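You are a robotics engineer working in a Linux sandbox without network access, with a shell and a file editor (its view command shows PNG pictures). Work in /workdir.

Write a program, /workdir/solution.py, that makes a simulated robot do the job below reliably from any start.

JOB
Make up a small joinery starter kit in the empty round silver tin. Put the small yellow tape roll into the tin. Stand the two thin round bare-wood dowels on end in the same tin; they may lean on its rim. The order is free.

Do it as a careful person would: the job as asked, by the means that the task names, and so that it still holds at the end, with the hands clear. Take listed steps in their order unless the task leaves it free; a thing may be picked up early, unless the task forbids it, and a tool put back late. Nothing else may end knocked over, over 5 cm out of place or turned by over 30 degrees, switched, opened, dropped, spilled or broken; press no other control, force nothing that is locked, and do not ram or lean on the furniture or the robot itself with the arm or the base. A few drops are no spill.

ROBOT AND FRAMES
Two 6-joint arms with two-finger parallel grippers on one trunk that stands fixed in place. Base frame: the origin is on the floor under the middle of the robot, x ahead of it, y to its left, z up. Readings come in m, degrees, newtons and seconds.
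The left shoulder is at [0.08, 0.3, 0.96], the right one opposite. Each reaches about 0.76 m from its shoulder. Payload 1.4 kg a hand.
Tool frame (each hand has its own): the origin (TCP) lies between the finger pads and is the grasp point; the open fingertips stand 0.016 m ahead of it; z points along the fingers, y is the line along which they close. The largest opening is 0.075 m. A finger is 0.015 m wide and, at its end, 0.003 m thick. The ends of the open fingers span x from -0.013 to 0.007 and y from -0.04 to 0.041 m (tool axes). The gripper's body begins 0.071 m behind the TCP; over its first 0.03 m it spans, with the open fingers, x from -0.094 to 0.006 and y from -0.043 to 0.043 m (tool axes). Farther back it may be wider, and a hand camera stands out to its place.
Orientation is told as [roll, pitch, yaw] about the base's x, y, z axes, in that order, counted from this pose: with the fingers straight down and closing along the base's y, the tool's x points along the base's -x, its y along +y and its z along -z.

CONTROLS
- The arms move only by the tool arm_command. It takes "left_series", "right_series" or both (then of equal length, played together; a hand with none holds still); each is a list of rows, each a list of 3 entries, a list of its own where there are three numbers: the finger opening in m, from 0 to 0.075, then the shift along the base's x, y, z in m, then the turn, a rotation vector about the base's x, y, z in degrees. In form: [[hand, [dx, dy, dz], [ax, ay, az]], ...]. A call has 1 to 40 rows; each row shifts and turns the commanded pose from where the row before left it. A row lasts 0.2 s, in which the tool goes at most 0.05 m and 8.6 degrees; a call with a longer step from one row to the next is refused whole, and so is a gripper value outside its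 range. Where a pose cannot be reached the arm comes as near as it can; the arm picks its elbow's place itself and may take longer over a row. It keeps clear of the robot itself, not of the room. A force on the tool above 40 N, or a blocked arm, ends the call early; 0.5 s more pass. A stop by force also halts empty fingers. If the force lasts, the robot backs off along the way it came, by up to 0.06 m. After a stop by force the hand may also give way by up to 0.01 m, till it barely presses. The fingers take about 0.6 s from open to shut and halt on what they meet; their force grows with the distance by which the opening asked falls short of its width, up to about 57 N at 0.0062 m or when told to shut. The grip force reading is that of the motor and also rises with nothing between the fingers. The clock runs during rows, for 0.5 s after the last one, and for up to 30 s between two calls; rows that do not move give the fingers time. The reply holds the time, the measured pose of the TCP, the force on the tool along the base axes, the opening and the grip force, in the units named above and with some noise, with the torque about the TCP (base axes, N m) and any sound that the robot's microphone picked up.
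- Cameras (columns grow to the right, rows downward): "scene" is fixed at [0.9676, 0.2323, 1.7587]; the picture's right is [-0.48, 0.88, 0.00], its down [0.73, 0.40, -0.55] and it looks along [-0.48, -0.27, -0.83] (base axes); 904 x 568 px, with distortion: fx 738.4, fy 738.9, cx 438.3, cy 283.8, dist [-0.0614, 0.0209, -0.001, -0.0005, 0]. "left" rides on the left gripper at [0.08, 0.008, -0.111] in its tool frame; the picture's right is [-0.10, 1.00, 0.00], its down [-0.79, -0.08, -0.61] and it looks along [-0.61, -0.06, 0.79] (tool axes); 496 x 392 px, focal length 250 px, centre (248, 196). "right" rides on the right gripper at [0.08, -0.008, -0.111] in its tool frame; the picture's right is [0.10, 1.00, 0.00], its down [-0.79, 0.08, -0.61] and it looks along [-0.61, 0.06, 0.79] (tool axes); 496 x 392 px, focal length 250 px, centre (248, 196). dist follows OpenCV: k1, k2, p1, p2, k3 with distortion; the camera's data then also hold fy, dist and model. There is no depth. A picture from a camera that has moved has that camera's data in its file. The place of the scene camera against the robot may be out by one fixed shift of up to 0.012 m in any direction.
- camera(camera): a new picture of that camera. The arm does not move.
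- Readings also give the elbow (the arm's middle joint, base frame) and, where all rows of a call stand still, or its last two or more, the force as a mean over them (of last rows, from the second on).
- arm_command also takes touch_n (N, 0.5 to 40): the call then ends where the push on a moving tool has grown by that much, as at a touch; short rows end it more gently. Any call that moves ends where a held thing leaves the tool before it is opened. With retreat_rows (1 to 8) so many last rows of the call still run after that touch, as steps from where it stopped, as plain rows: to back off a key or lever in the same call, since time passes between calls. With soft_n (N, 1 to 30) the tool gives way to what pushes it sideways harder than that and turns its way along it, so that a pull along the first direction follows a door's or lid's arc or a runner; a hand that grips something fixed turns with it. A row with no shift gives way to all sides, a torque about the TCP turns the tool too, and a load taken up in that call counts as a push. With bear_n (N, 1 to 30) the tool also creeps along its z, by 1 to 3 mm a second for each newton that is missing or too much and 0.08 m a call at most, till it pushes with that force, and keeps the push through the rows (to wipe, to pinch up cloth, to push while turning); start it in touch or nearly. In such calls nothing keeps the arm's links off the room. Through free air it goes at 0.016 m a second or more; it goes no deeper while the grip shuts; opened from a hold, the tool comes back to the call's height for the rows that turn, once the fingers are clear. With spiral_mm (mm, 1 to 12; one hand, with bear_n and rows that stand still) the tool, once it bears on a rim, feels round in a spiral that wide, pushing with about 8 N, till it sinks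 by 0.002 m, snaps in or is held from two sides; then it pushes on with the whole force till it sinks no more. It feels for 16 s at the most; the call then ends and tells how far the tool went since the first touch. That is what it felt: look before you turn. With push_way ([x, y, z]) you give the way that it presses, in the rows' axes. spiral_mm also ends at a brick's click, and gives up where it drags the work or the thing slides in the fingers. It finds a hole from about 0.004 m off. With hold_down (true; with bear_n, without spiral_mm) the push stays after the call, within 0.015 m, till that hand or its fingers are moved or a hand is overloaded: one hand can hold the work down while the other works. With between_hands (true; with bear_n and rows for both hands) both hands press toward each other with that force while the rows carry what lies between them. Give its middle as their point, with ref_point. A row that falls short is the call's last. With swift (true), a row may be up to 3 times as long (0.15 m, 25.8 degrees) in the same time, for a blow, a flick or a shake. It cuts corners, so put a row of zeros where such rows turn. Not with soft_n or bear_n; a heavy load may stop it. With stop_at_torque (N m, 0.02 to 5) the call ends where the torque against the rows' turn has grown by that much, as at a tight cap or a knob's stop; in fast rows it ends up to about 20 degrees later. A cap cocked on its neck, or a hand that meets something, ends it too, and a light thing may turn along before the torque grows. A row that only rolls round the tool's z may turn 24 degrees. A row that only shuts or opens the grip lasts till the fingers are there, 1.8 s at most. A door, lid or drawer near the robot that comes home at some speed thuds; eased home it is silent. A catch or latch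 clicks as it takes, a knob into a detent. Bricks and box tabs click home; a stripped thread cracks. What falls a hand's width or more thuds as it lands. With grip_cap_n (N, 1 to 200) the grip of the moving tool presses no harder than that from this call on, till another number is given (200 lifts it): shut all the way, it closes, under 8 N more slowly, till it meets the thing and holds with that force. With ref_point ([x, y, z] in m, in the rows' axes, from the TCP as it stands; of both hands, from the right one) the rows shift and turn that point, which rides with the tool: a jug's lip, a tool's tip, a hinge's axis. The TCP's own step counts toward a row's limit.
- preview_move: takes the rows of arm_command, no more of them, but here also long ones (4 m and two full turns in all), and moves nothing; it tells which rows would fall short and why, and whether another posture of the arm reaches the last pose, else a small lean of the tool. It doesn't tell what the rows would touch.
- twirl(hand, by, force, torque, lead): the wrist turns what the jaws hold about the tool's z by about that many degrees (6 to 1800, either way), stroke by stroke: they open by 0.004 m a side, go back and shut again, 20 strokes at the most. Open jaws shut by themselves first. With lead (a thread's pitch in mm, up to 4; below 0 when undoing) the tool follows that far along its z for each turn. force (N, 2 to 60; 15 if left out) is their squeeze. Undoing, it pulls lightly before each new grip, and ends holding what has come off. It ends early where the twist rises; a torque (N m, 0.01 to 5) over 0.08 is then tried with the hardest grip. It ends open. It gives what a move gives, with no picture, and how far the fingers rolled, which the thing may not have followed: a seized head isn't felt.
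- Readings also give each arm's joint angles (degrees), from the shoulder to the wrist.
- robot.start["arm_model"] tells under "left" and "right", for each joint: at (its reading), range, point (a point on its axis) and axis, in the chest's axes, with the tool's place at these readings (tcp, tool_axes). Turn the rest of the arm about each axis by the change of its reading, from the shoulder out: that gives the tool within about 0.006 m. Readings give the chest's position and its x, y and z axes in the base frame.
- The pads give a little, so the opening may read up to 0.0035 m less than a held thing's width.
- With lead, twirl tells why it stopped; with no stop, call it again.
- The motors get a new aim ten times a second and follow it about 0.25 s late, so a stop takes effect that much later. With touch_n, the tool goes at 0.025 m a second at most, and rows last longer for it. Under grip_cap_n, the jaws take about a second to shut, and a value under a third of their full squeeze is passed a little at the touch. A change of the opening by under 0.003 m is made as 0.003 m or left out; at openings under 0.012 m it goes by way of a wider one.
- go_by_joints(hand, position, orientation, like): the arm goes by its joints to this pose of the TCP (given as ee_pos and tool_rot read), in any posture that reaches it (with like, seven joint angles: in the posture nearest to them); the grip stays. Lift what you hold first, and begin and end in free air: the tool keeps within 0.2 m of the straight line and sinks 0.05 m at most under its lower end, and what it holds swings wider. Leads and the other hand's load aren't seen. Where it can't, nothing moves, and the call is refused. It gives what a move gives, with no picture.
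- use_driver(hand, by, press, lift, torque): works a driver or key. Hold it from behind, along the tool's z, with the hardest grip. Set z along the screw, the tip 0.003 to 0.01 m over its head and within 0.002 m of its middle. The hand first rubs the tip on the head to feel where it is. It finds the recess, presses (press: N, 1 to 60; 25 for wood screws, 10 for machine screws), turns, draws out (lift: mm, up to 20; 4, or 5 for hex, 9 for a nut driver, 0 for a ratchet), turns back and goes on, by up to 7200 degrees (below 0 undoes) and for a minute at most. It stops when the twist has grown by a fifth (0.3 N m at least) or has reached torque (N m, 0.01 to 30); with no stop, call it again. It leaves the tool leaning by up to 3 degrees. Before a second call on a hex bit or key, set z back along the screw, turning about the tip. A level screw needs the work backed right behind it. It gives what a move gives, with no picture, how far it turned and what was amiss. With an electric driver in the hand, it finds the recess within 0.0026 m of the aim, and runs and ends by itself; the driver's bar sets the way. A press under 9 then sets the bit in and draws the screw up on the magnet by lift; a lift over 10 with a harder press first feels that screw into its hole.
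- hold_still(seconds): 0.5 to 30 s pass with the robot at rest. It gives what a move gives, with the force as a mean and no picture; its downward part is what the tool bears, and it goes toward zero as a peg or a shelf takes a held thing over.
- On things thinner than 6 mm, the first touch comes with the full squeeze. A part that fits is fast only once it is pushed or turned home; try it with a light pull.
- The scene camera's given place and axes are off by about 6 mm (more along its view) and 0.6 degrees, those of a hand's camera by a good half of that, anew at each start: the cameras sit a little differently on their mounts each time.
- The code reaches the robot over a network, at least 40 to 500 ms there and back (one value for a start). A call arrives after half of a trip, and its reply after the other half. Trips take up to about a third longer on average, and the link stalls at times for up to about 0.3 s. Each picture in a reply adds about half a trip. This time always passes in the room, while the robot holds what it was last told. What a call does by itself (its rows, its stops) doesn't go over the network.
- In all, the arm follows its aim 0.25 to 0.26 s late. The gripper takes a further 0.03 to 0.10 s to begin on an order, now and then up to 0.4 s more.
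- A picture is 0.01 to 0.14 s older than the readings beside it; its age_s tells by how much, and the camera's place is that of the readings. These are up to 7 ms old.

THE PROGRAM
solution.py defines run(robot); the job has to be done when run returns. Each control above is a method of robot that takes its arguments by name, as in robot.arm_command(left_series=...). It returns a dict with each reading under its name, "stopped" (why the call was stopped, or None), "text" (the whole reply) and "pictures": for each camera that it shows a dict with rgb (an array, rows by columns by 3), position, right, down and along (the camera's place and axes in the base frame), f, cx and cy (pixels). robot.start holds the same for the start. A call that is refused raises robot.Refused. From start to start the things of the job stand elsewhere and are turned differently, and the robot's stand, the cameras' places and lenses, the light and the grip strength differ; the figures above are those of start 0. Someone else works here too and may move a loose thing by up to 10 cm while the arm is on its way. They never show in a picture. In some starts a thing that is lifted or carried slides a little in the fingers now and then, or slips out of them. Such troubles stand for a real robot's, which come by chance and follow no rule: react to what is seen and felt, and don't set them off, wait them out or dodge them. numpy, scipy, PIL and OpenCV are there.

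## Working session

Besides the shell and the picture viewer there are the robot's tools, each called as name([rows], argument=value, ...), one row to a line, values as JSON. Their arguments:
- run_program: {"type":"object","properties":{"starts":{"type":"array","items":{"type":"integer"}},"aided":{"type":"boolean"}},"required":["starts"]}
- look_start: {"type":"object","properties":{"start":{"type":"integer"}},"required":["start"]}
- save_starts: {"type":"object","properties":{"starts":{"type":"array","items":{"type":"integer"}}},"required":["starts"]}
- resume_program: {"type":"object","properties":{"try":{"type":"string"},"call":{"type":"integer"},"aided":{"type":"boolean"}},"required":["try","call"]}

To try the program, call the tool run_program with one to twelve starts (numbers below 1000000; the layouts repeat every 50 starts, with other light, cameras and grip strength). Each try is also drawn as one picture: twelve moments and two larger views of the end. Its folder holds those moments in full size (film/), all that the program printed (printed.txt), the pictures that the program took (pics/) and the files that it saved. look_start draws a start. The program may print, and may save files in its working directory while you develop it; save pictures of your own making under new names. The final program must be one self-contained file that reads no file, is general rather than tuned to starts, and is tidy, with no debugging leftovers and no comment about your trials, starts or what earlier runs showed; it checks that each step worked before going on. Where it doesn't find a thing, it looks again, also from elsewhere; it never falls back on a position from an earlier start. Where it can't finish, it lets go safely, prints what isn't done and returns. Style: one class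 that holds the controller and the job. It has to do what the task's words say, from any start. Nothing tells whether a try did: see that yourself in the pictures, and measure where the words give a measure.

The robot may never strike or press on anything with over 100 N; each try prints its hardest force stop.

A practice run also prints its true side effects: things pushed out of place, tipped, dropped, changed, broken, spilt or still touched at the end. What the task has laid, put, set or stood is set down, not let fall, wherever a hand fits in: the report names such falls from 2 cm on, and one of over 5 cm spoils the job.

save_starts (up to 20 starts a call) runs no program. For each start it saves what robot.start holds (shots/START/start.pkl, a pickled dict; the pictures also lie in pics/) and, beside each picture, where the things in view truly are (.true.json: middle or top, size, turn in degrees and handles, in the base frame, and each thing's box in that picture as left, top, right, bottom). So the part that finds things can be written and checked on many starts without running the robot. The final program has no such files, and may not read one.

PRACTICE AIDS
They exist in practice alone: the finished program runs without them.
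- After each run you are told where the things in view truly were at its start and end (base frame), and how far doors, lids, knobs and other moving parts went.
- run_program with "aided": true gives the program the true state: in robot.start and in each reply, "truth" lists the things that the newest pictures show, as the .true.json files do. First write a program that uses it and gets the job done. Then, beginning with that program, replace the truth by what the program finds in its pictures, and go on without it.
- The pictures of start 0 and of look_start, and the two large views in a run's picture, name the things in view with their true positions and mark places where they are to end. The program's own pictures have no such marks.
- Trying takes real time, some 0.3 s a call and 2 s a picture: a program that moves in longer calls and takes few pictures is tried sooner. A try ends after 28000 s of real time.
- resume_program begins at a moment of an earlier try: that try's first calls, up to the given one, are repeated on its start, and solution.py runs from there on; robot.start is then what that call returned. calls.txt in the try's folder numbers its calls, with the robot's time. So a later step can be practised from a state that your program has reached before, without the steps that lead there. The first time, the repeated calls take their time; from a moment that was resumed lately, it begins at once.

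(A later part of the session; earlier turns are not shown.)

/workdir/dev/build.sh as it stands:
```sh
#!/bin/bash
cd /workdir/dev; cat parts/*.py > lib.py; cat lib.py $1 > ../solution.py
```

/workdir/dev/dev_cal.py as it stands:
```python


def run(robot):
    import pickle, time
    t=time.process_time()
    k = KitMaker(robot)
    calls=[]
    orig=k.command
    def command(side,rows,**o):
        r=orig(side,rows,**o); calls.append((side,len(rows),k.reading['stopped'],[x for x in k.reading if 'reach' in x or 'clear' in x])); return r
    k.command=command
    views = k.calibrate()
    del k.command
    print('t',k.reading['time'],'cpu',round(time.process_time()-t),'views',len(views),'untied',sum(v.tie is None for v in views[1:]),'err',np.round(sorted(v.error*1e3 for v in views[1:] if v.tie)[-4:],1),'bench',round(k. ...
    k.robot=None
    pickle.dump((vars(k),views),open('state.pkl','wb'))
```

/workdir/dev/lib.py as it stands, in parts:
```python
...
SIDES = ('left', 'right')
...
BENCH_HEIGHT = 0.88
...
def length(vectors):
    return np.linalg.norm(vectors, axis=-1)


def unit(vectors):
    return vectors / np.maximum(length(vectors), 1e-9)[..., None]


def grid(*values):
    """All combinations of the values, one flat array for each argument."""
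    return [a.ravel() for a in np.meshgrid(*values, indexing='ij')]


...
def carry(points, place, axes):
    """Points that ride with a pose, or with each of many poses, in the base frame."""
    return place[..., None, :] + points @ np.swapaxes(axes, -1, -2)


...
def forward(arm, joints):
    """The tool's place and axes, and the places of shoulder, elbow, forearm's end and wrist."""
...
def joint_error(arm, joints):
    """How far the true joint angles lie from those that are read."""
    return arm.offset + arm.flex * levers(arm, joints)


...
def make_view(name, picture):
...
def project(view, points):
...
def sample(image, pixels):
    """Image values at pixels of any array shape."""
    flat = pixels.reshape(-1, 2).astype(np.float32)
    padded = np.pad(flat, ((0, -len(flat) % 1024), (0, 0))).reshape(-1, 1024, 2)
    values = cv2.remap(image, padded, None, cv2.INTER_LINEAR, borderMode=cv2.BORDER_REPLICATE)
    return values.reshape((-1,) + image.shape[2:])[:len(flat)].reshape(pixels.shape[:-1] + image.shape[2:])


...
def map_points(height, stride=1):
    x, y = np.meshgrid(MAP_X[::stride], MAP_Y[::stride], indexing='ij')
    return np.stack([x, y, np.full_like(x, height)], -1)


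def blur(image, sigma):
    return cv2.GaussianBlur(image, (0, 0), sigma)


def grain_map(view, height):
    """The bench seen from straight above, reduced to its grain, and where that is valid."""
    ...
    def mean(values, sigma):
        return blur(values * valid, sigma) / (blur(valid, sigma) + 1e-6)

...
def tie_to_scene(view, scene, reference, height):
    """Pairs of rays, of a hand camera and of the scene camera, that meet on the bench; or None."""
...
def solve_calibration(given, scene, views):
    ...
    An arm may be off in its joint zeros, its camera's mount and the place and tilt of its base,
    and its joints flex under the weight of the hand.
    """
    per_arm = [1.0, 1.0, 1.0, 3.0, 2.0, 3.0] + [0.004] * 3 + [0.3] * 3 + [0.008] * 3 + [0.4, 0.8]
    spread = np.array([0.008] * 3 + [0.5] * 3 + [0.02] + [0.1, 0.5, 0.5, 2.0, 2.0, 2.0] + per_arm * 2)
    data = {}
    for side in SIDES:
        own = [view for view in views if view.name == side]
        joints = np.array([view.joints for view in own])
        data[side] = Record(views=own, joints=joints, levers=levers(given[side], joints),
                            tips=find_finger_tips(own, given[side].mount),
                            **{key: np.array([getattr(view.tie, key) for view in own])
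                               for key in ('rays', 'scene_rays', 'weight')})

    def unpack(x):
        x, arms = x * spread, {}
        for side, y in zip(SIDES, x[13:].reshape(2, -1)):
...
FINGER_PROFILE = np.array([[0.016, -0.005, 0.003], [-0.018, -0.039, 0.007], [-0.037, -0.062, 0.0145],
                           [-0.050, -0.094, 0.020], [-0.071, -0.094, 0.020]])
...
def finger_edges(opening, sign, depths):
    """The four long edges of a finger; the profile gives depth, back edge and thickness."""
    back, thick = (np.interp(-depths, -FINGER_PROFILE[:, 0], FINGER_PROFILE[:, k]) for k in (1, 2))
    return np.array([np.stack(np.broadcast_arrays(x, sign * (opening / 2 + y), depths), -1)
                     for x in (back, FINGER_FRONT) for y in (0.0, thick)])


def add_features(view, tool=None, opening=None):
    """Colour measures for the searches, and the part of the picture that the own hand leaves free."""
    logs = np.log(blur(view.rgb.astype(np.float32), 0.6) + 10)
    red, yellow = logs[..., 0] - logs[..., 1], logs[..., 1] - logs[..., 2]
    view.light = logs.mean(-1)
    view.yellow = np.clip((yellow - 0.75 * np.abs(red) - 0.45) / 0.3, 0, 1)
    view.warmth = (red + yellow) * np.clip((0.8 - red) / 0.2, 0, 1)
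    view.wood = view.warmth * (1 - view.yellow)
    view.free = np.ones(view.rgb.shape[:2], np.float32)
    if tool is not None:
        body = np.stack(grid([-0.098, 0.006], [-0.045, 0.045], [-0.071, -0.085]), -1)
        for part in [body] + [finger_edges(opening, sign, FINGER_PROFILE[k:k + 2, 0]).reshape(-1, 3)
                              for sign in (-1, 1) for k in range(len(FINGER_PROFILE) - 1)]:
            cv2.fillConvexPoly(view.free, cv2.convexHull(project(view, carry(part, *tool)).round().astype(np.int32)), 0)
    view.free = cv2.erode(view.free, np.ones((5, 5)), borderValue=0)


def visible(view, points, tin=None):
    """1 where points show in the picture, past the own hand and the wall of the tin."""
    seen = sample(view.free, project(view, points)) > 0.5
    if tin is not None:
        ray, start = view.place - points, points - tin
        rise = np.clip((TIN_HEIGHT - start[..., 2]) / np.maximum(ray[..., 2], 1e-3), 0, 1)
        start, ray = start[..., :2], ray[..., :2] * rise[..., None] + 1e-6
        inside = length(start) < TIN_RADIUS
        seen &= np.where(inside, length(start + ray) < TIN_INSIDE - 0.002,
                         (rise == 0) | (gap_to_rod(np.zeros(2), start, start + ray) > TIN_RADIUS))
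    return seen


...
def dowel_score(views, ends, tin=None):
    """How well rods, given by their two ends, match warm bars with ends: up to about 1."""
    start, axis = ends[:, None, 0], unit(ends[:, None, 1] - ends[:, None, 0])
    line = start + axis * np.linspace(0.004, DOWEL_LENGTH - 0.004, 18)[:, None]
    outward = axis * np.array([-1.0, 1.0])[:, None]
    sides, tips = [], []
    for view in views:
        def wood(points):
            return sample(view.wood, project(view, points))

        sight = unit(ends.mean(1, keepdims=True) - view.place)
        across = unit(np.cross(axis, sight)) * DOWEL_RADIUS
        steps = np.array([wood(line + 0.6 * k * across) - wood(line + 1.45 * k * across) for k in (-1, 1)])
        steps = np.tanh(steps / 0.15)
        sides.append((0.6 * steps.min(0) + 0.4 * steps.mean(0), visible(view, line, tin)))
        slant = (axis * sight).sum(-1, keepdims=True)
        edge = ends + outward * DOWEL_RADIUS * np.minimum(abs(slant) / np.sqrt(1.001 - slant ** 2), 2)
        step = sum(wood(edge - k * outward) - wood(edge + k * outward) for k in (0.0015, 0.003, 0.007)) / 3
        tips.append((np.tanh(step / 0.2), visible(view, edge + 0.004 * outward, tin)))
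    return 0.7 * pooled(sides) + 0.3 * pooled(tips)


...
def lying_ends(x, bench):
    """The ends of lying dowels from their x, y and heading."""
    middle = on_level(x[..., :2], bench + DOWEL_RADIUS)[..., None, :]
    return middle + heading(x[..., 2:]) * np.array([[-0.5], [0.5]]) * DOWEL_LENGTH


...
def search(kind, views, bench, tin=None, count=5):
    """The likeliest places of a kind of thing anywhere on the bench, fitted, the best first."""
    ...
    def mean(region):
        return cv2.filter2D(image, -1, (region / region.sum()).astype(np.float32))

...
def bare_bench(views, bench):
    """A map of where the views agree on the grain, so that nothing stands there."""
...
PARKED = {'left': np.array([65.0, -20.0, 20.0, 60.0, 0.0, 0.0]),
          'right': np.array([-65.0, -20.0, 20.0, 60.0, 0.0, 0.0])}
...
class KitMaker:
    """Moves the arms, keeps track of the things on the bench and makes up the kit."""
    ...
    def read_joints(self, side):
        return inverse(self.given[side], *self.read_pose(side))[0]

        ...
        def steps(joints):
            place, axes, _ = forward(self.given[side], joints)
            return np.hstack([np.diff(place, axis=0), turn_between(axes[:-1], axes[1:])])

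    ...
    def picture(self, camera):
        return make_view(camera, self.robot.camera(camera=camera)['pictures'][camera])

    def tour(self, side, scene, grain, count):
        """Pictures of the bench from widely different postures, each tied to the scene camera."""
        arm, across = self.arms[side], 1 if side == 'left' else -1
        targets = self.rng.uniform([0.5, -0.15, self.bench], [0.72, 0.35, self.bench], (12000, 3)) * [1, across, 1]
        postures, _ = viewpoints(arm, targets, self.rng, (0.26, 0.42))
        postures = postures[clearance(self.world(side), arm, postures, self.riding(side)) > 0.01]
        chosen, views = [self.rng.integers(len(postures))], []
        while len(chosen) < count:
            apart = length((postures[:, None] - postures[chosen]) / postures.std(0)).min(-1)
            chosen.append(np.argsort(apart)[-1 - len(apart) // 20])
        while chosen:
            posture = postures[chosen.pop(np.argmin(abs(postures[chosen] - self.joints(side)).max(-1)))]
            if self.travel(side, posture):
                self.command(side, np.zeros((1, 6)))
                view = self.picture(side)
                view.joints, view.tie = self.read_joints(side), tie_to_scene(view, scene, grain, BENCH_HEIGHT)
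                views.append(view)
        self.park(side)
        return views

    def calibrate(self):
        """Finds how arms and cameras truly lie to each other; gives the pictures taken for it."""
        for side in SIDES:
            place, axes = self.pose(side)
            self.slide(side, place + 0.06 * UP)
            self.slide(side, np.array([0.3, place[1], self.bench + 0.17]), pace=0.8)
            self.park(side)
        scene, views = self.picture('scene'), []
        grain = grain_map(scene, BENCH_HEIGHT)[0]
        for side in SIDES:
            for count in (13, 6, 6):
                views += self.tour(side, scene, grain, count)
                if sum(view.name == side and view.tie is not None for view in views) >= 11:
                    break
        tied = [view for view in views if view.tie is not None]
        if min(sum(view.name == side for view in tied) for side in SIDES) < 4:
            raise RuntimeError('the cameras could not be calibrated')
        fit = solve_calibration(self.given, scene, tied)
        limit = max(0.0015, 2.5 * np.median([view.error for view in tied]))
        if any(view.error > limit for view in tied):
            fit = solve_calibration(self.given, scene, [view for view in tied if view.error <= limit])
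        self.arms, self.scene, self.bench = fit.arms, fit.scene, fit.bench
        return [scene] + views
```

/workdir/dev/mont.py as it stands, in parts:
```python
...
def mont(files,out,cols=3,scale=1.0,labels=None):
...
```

```bash
cd /workdir/dev; python3 - <<'E'
p='parts/40_find.py';s=open(p).read()
a=s.index('def add_features');b=s.index('def visible')
s=s[:a]+'''def robot_parts(arm, joints, opening):
    """An arm and its hand as convex parts, each given by its corners."""
    place, axes, chain = forward(arm, joints)
    corners = np.stack(grid(*[[-1.0, 1.0]] * 3), -1)
    hand = [finger_edges(opening, sign, FINGER_PROFILE[k:k + 2, 0]).reshape(-1, 3)
            for sign in (-1, 1) for k in range(len(FINGER_PROFILE) - 1)]
    hand += [middle + corners * half for middle, half in
             [([-0.046, 0.0, -0.08], [0.052, 0.045, 0.009]), ([-0.044, 0.0, -0.135], [0.036, 0.036, 0.05]),
              ([0.05, 0.0, -0.118], [0.055, 0.02, 0.012])]]
    return ([carry(part, place, axes) for part in hand]
            + [np.vstack([a + 0.035 * corners, b + 0.035 * corners]) for a, b in zip(chain, chain[1:])])


def add_features(view, parts):
    """Colour measures for the searches, and the part of the picture that the robot leaves free."""
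    logs = np.log(blur(view.rgb.astype(np.float32), 0.6) + 10)
    red, yellow = logs[..., 0] - logs[..., 1], logs[..., 1] - logs[..., 2]
    view.light = logs.mean(-1)
    view.red = np.clip((red - 0.5) / 0.2, 0, 1)
    view.yellow = np.clip((yellow - 0.75 * np.abs(red) - 0.45) / 0.3, 0, 1)
    view.warmth = (red + yellow) * (1 - view.red)
    view.wood = view.warmth * (1 - view.yellow)
    view.free = np.ones(view.rgb.shape[:2], np.float32)
    for part in parts:
        if ((part - view.place) @ view.axes[:, 2]).min() > 0.03:
            cv2.fillConvexPoly(view.free, cv2.convexHull(project(view, part).round().astype(np.int32)), 0)
    view.free = cv2.erode(view.free, np.ones((5, 5)), borderValue=0)


'''+s[b:]
s=s.replace('"""1 where points show in the picture, past the own hand and the wall of the tin."""','"""Which points show in the picture, past the robot and the wall of the tin."""')
s=s.replace("sides.append((0.6 * steps.min(0) + 0.4 * steps.mean(0), visible(view, line, tin)))",
"painted = sample(view.red, project(view, line))\n        sides.append((0.6 * steps.min(0) + 0.4 * steps.mean(0) - painted, visible(view, line, tin)))")
open(p,'w').write(s)
p='parts/60_class.py';s=open(p).read()
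s=s.replace('''        return make_view(camera, self.robot.camera(camera=camera)['pictures'][camera])
''','''        view = make_view(camera, self.robot.camera(camera=camera)['pictures'][camera])
        view.read = {side: self.read_joints(side) for side in SIDES}
        view.opening = {side: self.reading[side + '_opening'] for side in SIDES}
        return view

    def prepare(self, view):
        """Gives a picture its calibrated pose and readies it for the searches."""
        parts = []
        view.place, view.axes = self.scene
        for side, arm in self.arms.items():
            joints = view.read[side] + joint_error(arm, view.read[side])
            parts += robot_parts(arm, joints, view.opening[side])
            if view.name == side:
                place, axes, _ = forward(arm, joints)
                view.place, view.axes = place + axes @ arm.mount[0], axes @ arm.mount[1]
        add_features(view, parts)
        return view
''')
s=s.replace("view.joints, view.tie = self.read_joints(side), tie_to_scene(view, scene, grain, BENCH_HEIGHT)","view.tie = tie_to_scene(view, scene, grain, BENCH_HEIGHT)")
s=s.replace("        return [scene] + views\n","        return [self.prepare(view) for view in [scene] + views]\n")
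open(p,'w').write(s)
p='parts/30_calib.py';s=open(p).read()
s=s.replace("joints = np.array([view.joints for view in own])","joints = np.array([view.read[side] for view in own])")
open(p,'w').write(s)
E
./build.sh dev_cal.py
cat > st.py <<'E'
from lib import *
import pickle,time
from mont import mont
np.set_printoptions(precision=3,suppress=True,linewidth=170)
def load(run,prep=True):
    d,views=pickle.load(open(f'../runs/{run}/state.pkl','rb'))
    k=KitMaker.__new__(KitMaker);k.__dict__.update(d)
    for v in views:
        if not hasattr(v,'read'):
            v.read={s:(v.joints if v.name==s else PARKED[s]) for s in SIDES};v.opening=dict.fromkeys(SIDES,.075)
        if prep: k.prepare(v)
    return k,views
E
cat > t6.py <<'E'
from st import *
ims=[];ims2=[]
for s in(0,1,3,6,16):
    k,W=load(f'005_start{s}')
    print(s)
    for kind in('tin','tape','dowel'):
        for VV in(W,W[::3]):
            t=time.time();F=search(kind,VV,k.bench);print('  ',kind,len(VV),'%.1fs'%(time.time()-t),[(np.round(a.x,3).tolist(),round(float(a.score),2)) for a in F[:2+(kind=='dowel')]])
    b=bare_bench(W,k.bench);im=sample(W[0].rgb,project(W[0],map_points(k.bench)))[...,::-1].copy();im[~b]//=3;ims.append(im)
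    for v in (W[0],W[3],W[20]): im=v.rgb[...,::-1].copy();im[v.free<.5,2]=160;ims2.append(cv2.resize(im,None,fx=392/im.shape[0],fy=392/im.shape[0]))
mont(ims,'m1.png',2,.8);mont(ims2[:9],'m2.png',3,.8)
E
python3 t6.py
```

```text
0
   tin 27 6.1s [([0.718, -0.062], 0.71), ([0.741, -0.343], 0.2)]
   tin 9 2.2s [([0.717, -0.063], 0.73), ([0.86, -0.372], 0.18)]
   tape 27 5.0s [([0.719, -0.217], 0.36), ([0.699, -0.26], 0.06)]
   tape 9 1.7s [([0.719, -0.217], 0.38), ([0.698, -0.259], 0.06)]
   dowel 27 2.8s [([0.599, 0.097, 166.744], 0.59), ([0.601, -0.46, 90.105], 0.48), ([0.604, 0.252, 21.379], 0.48)]
   dowel 9 1.6s [([0.589, 0.245, 21.455], 0.63), ([0.599, 0.096, 166.374], 0.62), ([0.601, -0.46, 89.894], 0.42)]
1
   tin 27 6.4s [([0.475, -0.007], 0.77), ([0.86, 0.447], 0.25)]
   tin 9 2.2s [([0.476, -0.008], 0.76), ([0.613, -0.394], 0.32)]
   tape 27 5.0s [([0.57, -0.138], 0.45), ([0.519, -0.143], 0.07)]
   tape 9 1.8s [([0.57, -0.138], 0.43), ([0.28, 0.312], 0.09)]
   dowel 27 2.8s [([0.592, 0.276, 68.319], 0.77), ([0.406, 0.179, 72.767], 0.46), ([0.448, -0.409, 89.681], 0.3)]
   dowel 9 1.6s [([0.592, 0.276, 68.192], 0.72), ([0.801, -0.46, 93.179], 0.34), ([0.367, -0.416, 90.984], 0.32)]
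3
   tin 27 6.2s [([0.701, -0.125], 0.74), ([0.9, 0.362], 0.14)]
   tin 9 2.2s [([0.701, -0.126], 0.75), ([0.71, -0.431], 0.19)]
   tape 27 4.8s [([0.563, -0.225], 0.47), ([0.512, -0.215], 0.07)]
   tape 9 1.7s [([0.563, -0.225], 0.52), ([0.53, -0.26], 0.08)]
   dowel 27 2.8s [([0.615, 0.187, 141.839], 0.78), ([0.684, 0.005, 13.914], 0.65), ([0.588, -0.46, 93.585], 0.01)]
   dowel 9 1.6s [([0.615, 0.187, 141.465], 0.84), ([0.683, 0.005, 13.775], 0.69), ([0.491, -0.367, 92.382], 0.1)]
6
   tin 27 6.3s [([0.471, 0.021], 0.78), ([0.77, 0.48], 0.19)]
   tin 9 2.1s [([0.471, 0.021], 0.77), ([0.595, -0.322], 0.29)]
   tape 27 4.8s [([0.361, -0.243], 0.43), ([0.327, -0.194], 0.03)]
   tape 9 1.7s [([0.36, -0.243], 0.39), ([0.362, -0.241], 0.36)]
   dowel 27 2.8s [([0.458, 0.198, 168.443], 0.68), ([0.654, -0.582, -8.87], 0.28), ([0.846, 0.348, 65.626], 0.22)]
   dowel 9 1.6s [([0.457, 0.198, 168.519], 0.68), ([0.467, 0.131, 0.486], 0.54), ([0.649, -0.582, -8.569], 0.38)]
16
   tin 33 7.5s [([0.509, -0.138], 0.72), ([0.288, -0.584], 0.18)]
   tin 11 2.5s [([0.509, -0.139], 0.67), ([0.284, 0.552], 0.25)]
   tape 33 6.0s [([0.56, -0.301], 0.39), ([0.51, -0.3], 0.07)]
   tape 11 2.0s [([0.56, -0.301], 0.36), ([0.515, -0.315], 0.1)]
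   dowel 33 3.1s [([0.578, 0.337, 79.555], 0.77), ([0.549, 0.146, 176.122], 0.76), ([0.802, -0.469, 94.8], 0.3)]
   dowel 11 1.6s [([0.578, 0.337, 79.466], 0.79), ([0.549, 0.146, 176.119], 0.76), ([0.359, 0.573, 90.625], 0.36)]
```

View /workdir/dev/m1.png

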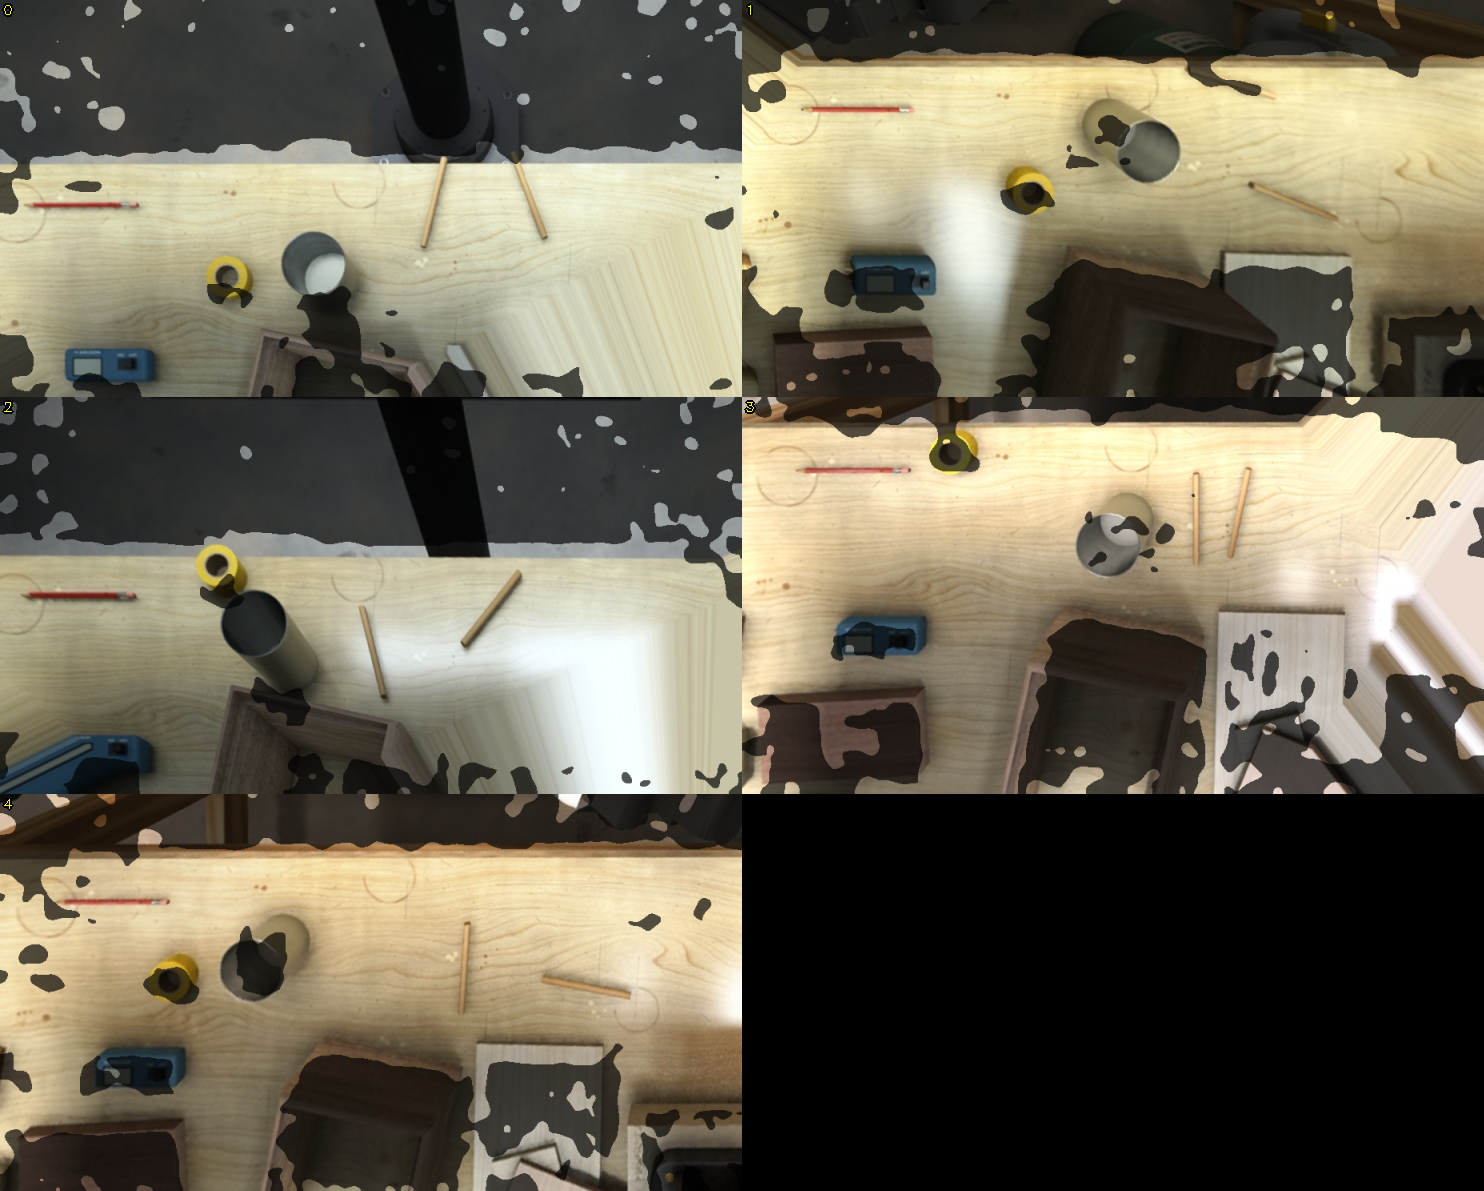

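View /workdir/dev/m2.png

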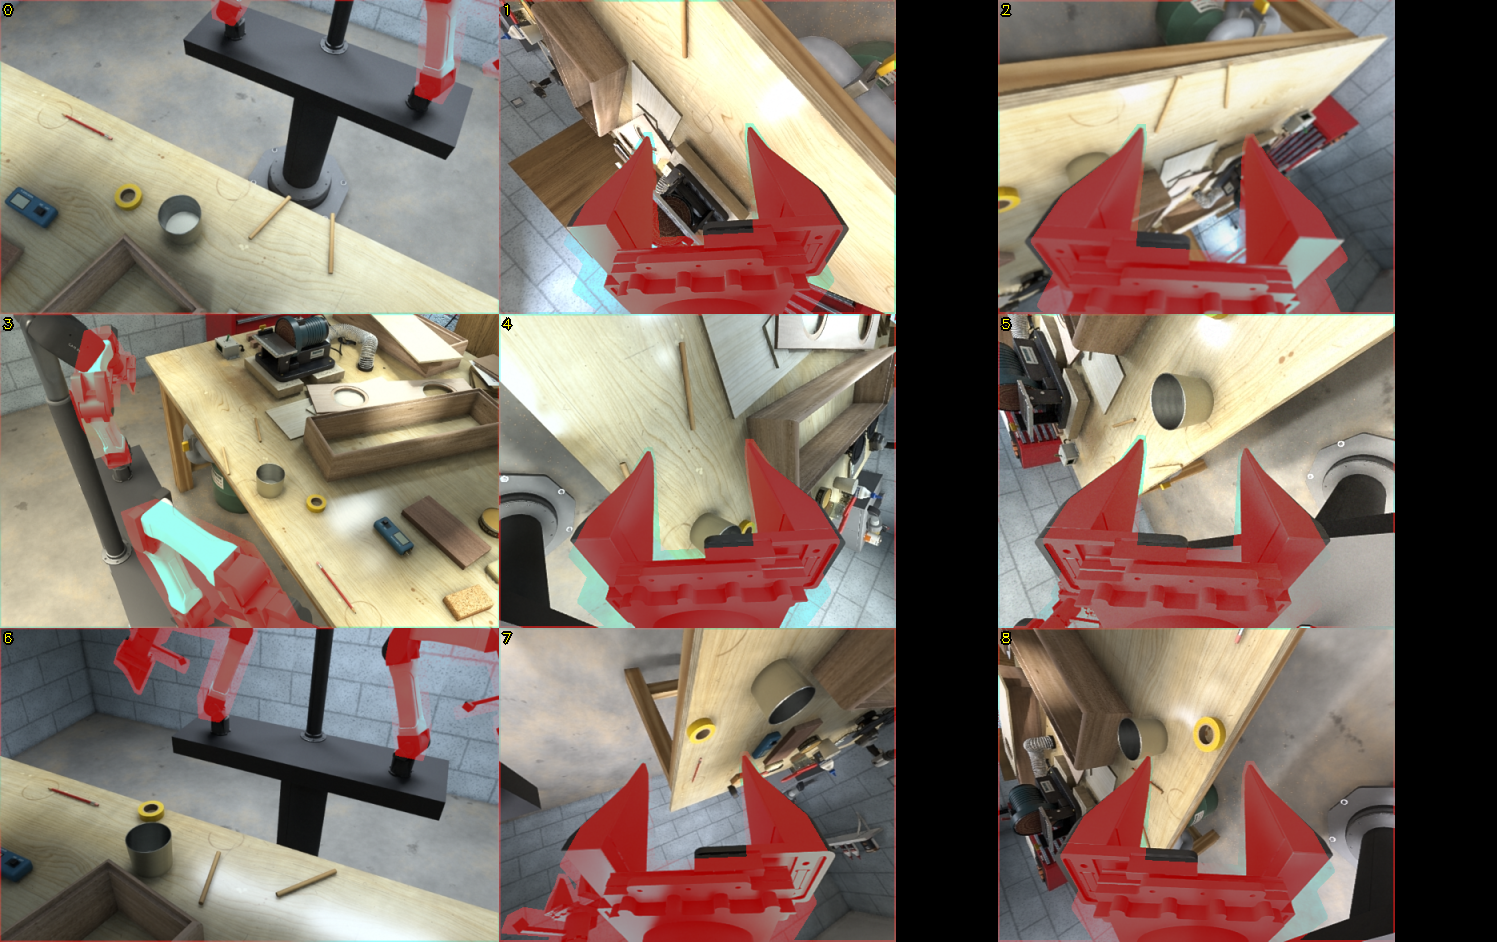

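```bash
cd /workdir/dev; cat > t7.py <<'E'
from st import *
ims=[]
T={0:[(0.599,0.097,166.7),(0.589,0.245,21.4),(.601,-.455,90)],1:[(0.592,0.276,68.3),(0.406,0.179,72.7),(.448,-.405,90)],3:[(0.615,0.187,141.8),(0.684,0.005,13.9),(.595,-.45,90)],6:[(0.457,0.198,168.5),(0.467,0.131,0.5),(.392,-.4,90)],16:[(0.578,0.337,79.5),(0.549,0.146,176.1),(.445,-.4,90)]}
for s in(0,1,3,6,16):
    k,W=load(f'005_start{s}')
    for x in T[s]:
        e=lying_ends(np.array(x),k.bench);line=e[0]+(e[1]-e[0])*np.linspace(.1,.9,20)[:,None];out=[]
        for v in W:
            if visible(v,line).mean()<.9: continue
            lg=np.log(blur(v.rgb.astype(np.float32),.6)+10);f=np.stack([lg[...,0]-lg[...,1],lg[...,1]-lg[...,2],lg.mean(-1)],-1)
            ac=unit(np.cross(e[1]-e[0],e.mean(0)-v.place))*.005
            g=lambda p:sample(f,project(v,p)).mean(0)
            out.append(g(line)-(g(line+2*ac)+g(line-2*ac))/2)
        out=np.array(out);print(s,len(out),np.percentile(out,[20,50,80],axis=0).T.round(2).tolist())
    total, squares, count = 0.0, 0.0, 0.0
    for view in W:
        grain, valid = grain_map(view, k.bench); grain = blur(grain, 1.0)
        total, squares, count = total + grain, squares + grain ** 2, count + valid
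    c=blur(total ** 2 - squares, 7)/(blur(np.maximum(count - 1, 1) * squares, 7) + 1e-3)
    ims.append(cv2.applyColorMap((np.clip(c,0,1)*255).astype(np.uint8),cv2.COLORMAP_JET))
    pts=map_points(k.bench);B=[]
    for v in W:
        away=pts-v.place;ok=visible(v,pts)&(length(away[...,:2])<-2.2*away[...,2]);l=sample(v.light,project(v,pts));B.append(np.where(ok,l-np.percentile(l[ok],75),np.nan))
    B=np.nan_to_num(np.nanpercentile(np.array(B)[:,::4,::4],70,axis=0),nan=-2)
    ims.append(cv2.resize(cv2.applyColorMap((np.clip(1+B,0,1)*255).astype(np.uint8),cv2.COLORMAP_JET),None,fx=4,fy=4))
mont(ims,'m1.png',2,.6)
E
python3 t7.py 2>&1 | grep -v Warn
```

```text
  return fnb._ureduce(a,
0 10 [[0.05, 0.06, 0.09], [0.09, 0.11, 0.12], [-0.23, -0.07, -0.01]]
0 13 [[0.07, 0.1, 0.12], [0.12, 0.14, 0.15], [-0.25, -0.18, -0.09]]
0 9 [[0.3, 0.34, 0.57], [0.02, 0.04, 0.06], [-0.51, -0.43, -0.34]]
1 15 [[0.09, 0.11, 0.15], [0.11, 0.13, 0.17], [-0.24, -0.09, -0.06]]
1 10 [[-0.0, 0.04, 0.08], [0.02, 0.05, 0.08], [-0.03, 0.04, 0.09]]
1 7 [[0.35, 0.44, 0.71], [0.01, 0.04, 0.04], [-0.65, -0.55, -0.52]]
3 13 [[0.12, 0.13, 0.14], [0.14, 0.16, 0.19], [-0.38, -0.33, -0.15]]
3 17 [[0.08, 0.09, 0.11], [0.08, 0.09, 0.13], [-0.32, -0.16, 0.03]]
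3 8 [[0.17, 0.37, 0.55], [-0.01, -0.0, 0.01], [-0.47, -0.37, -0.24]]
6 7 [[0.06, 0.11, 0.12], [0.06, 0.14, 0.15], [-0.23, -0.12, -0.1]]
6 9 [[0.04, 0.07, 0.09], [0.04, 0.08, 0.12], [-0.14, -0.13, -0.02]]
6 7 [[0.48, 0.54, 0.81], [-0.07, -0.04, 0.01], [-0.58, -0.51, -0.46]]
16 13 [[0.1, 0.11, 0.12], [0.13, 0.14, 0.17], [-0.18, -0.08, -0.04]]
16 14 [[0.08, 0.14, 0.16], [0.09, 0.15, 0.19], [-0.49, -0.32, 0.03]]
16 7 [[0.18, 0.29, 0.53], [0.0, 0.02, 0.02], [-0.47, -0.33, -0.27]]
```

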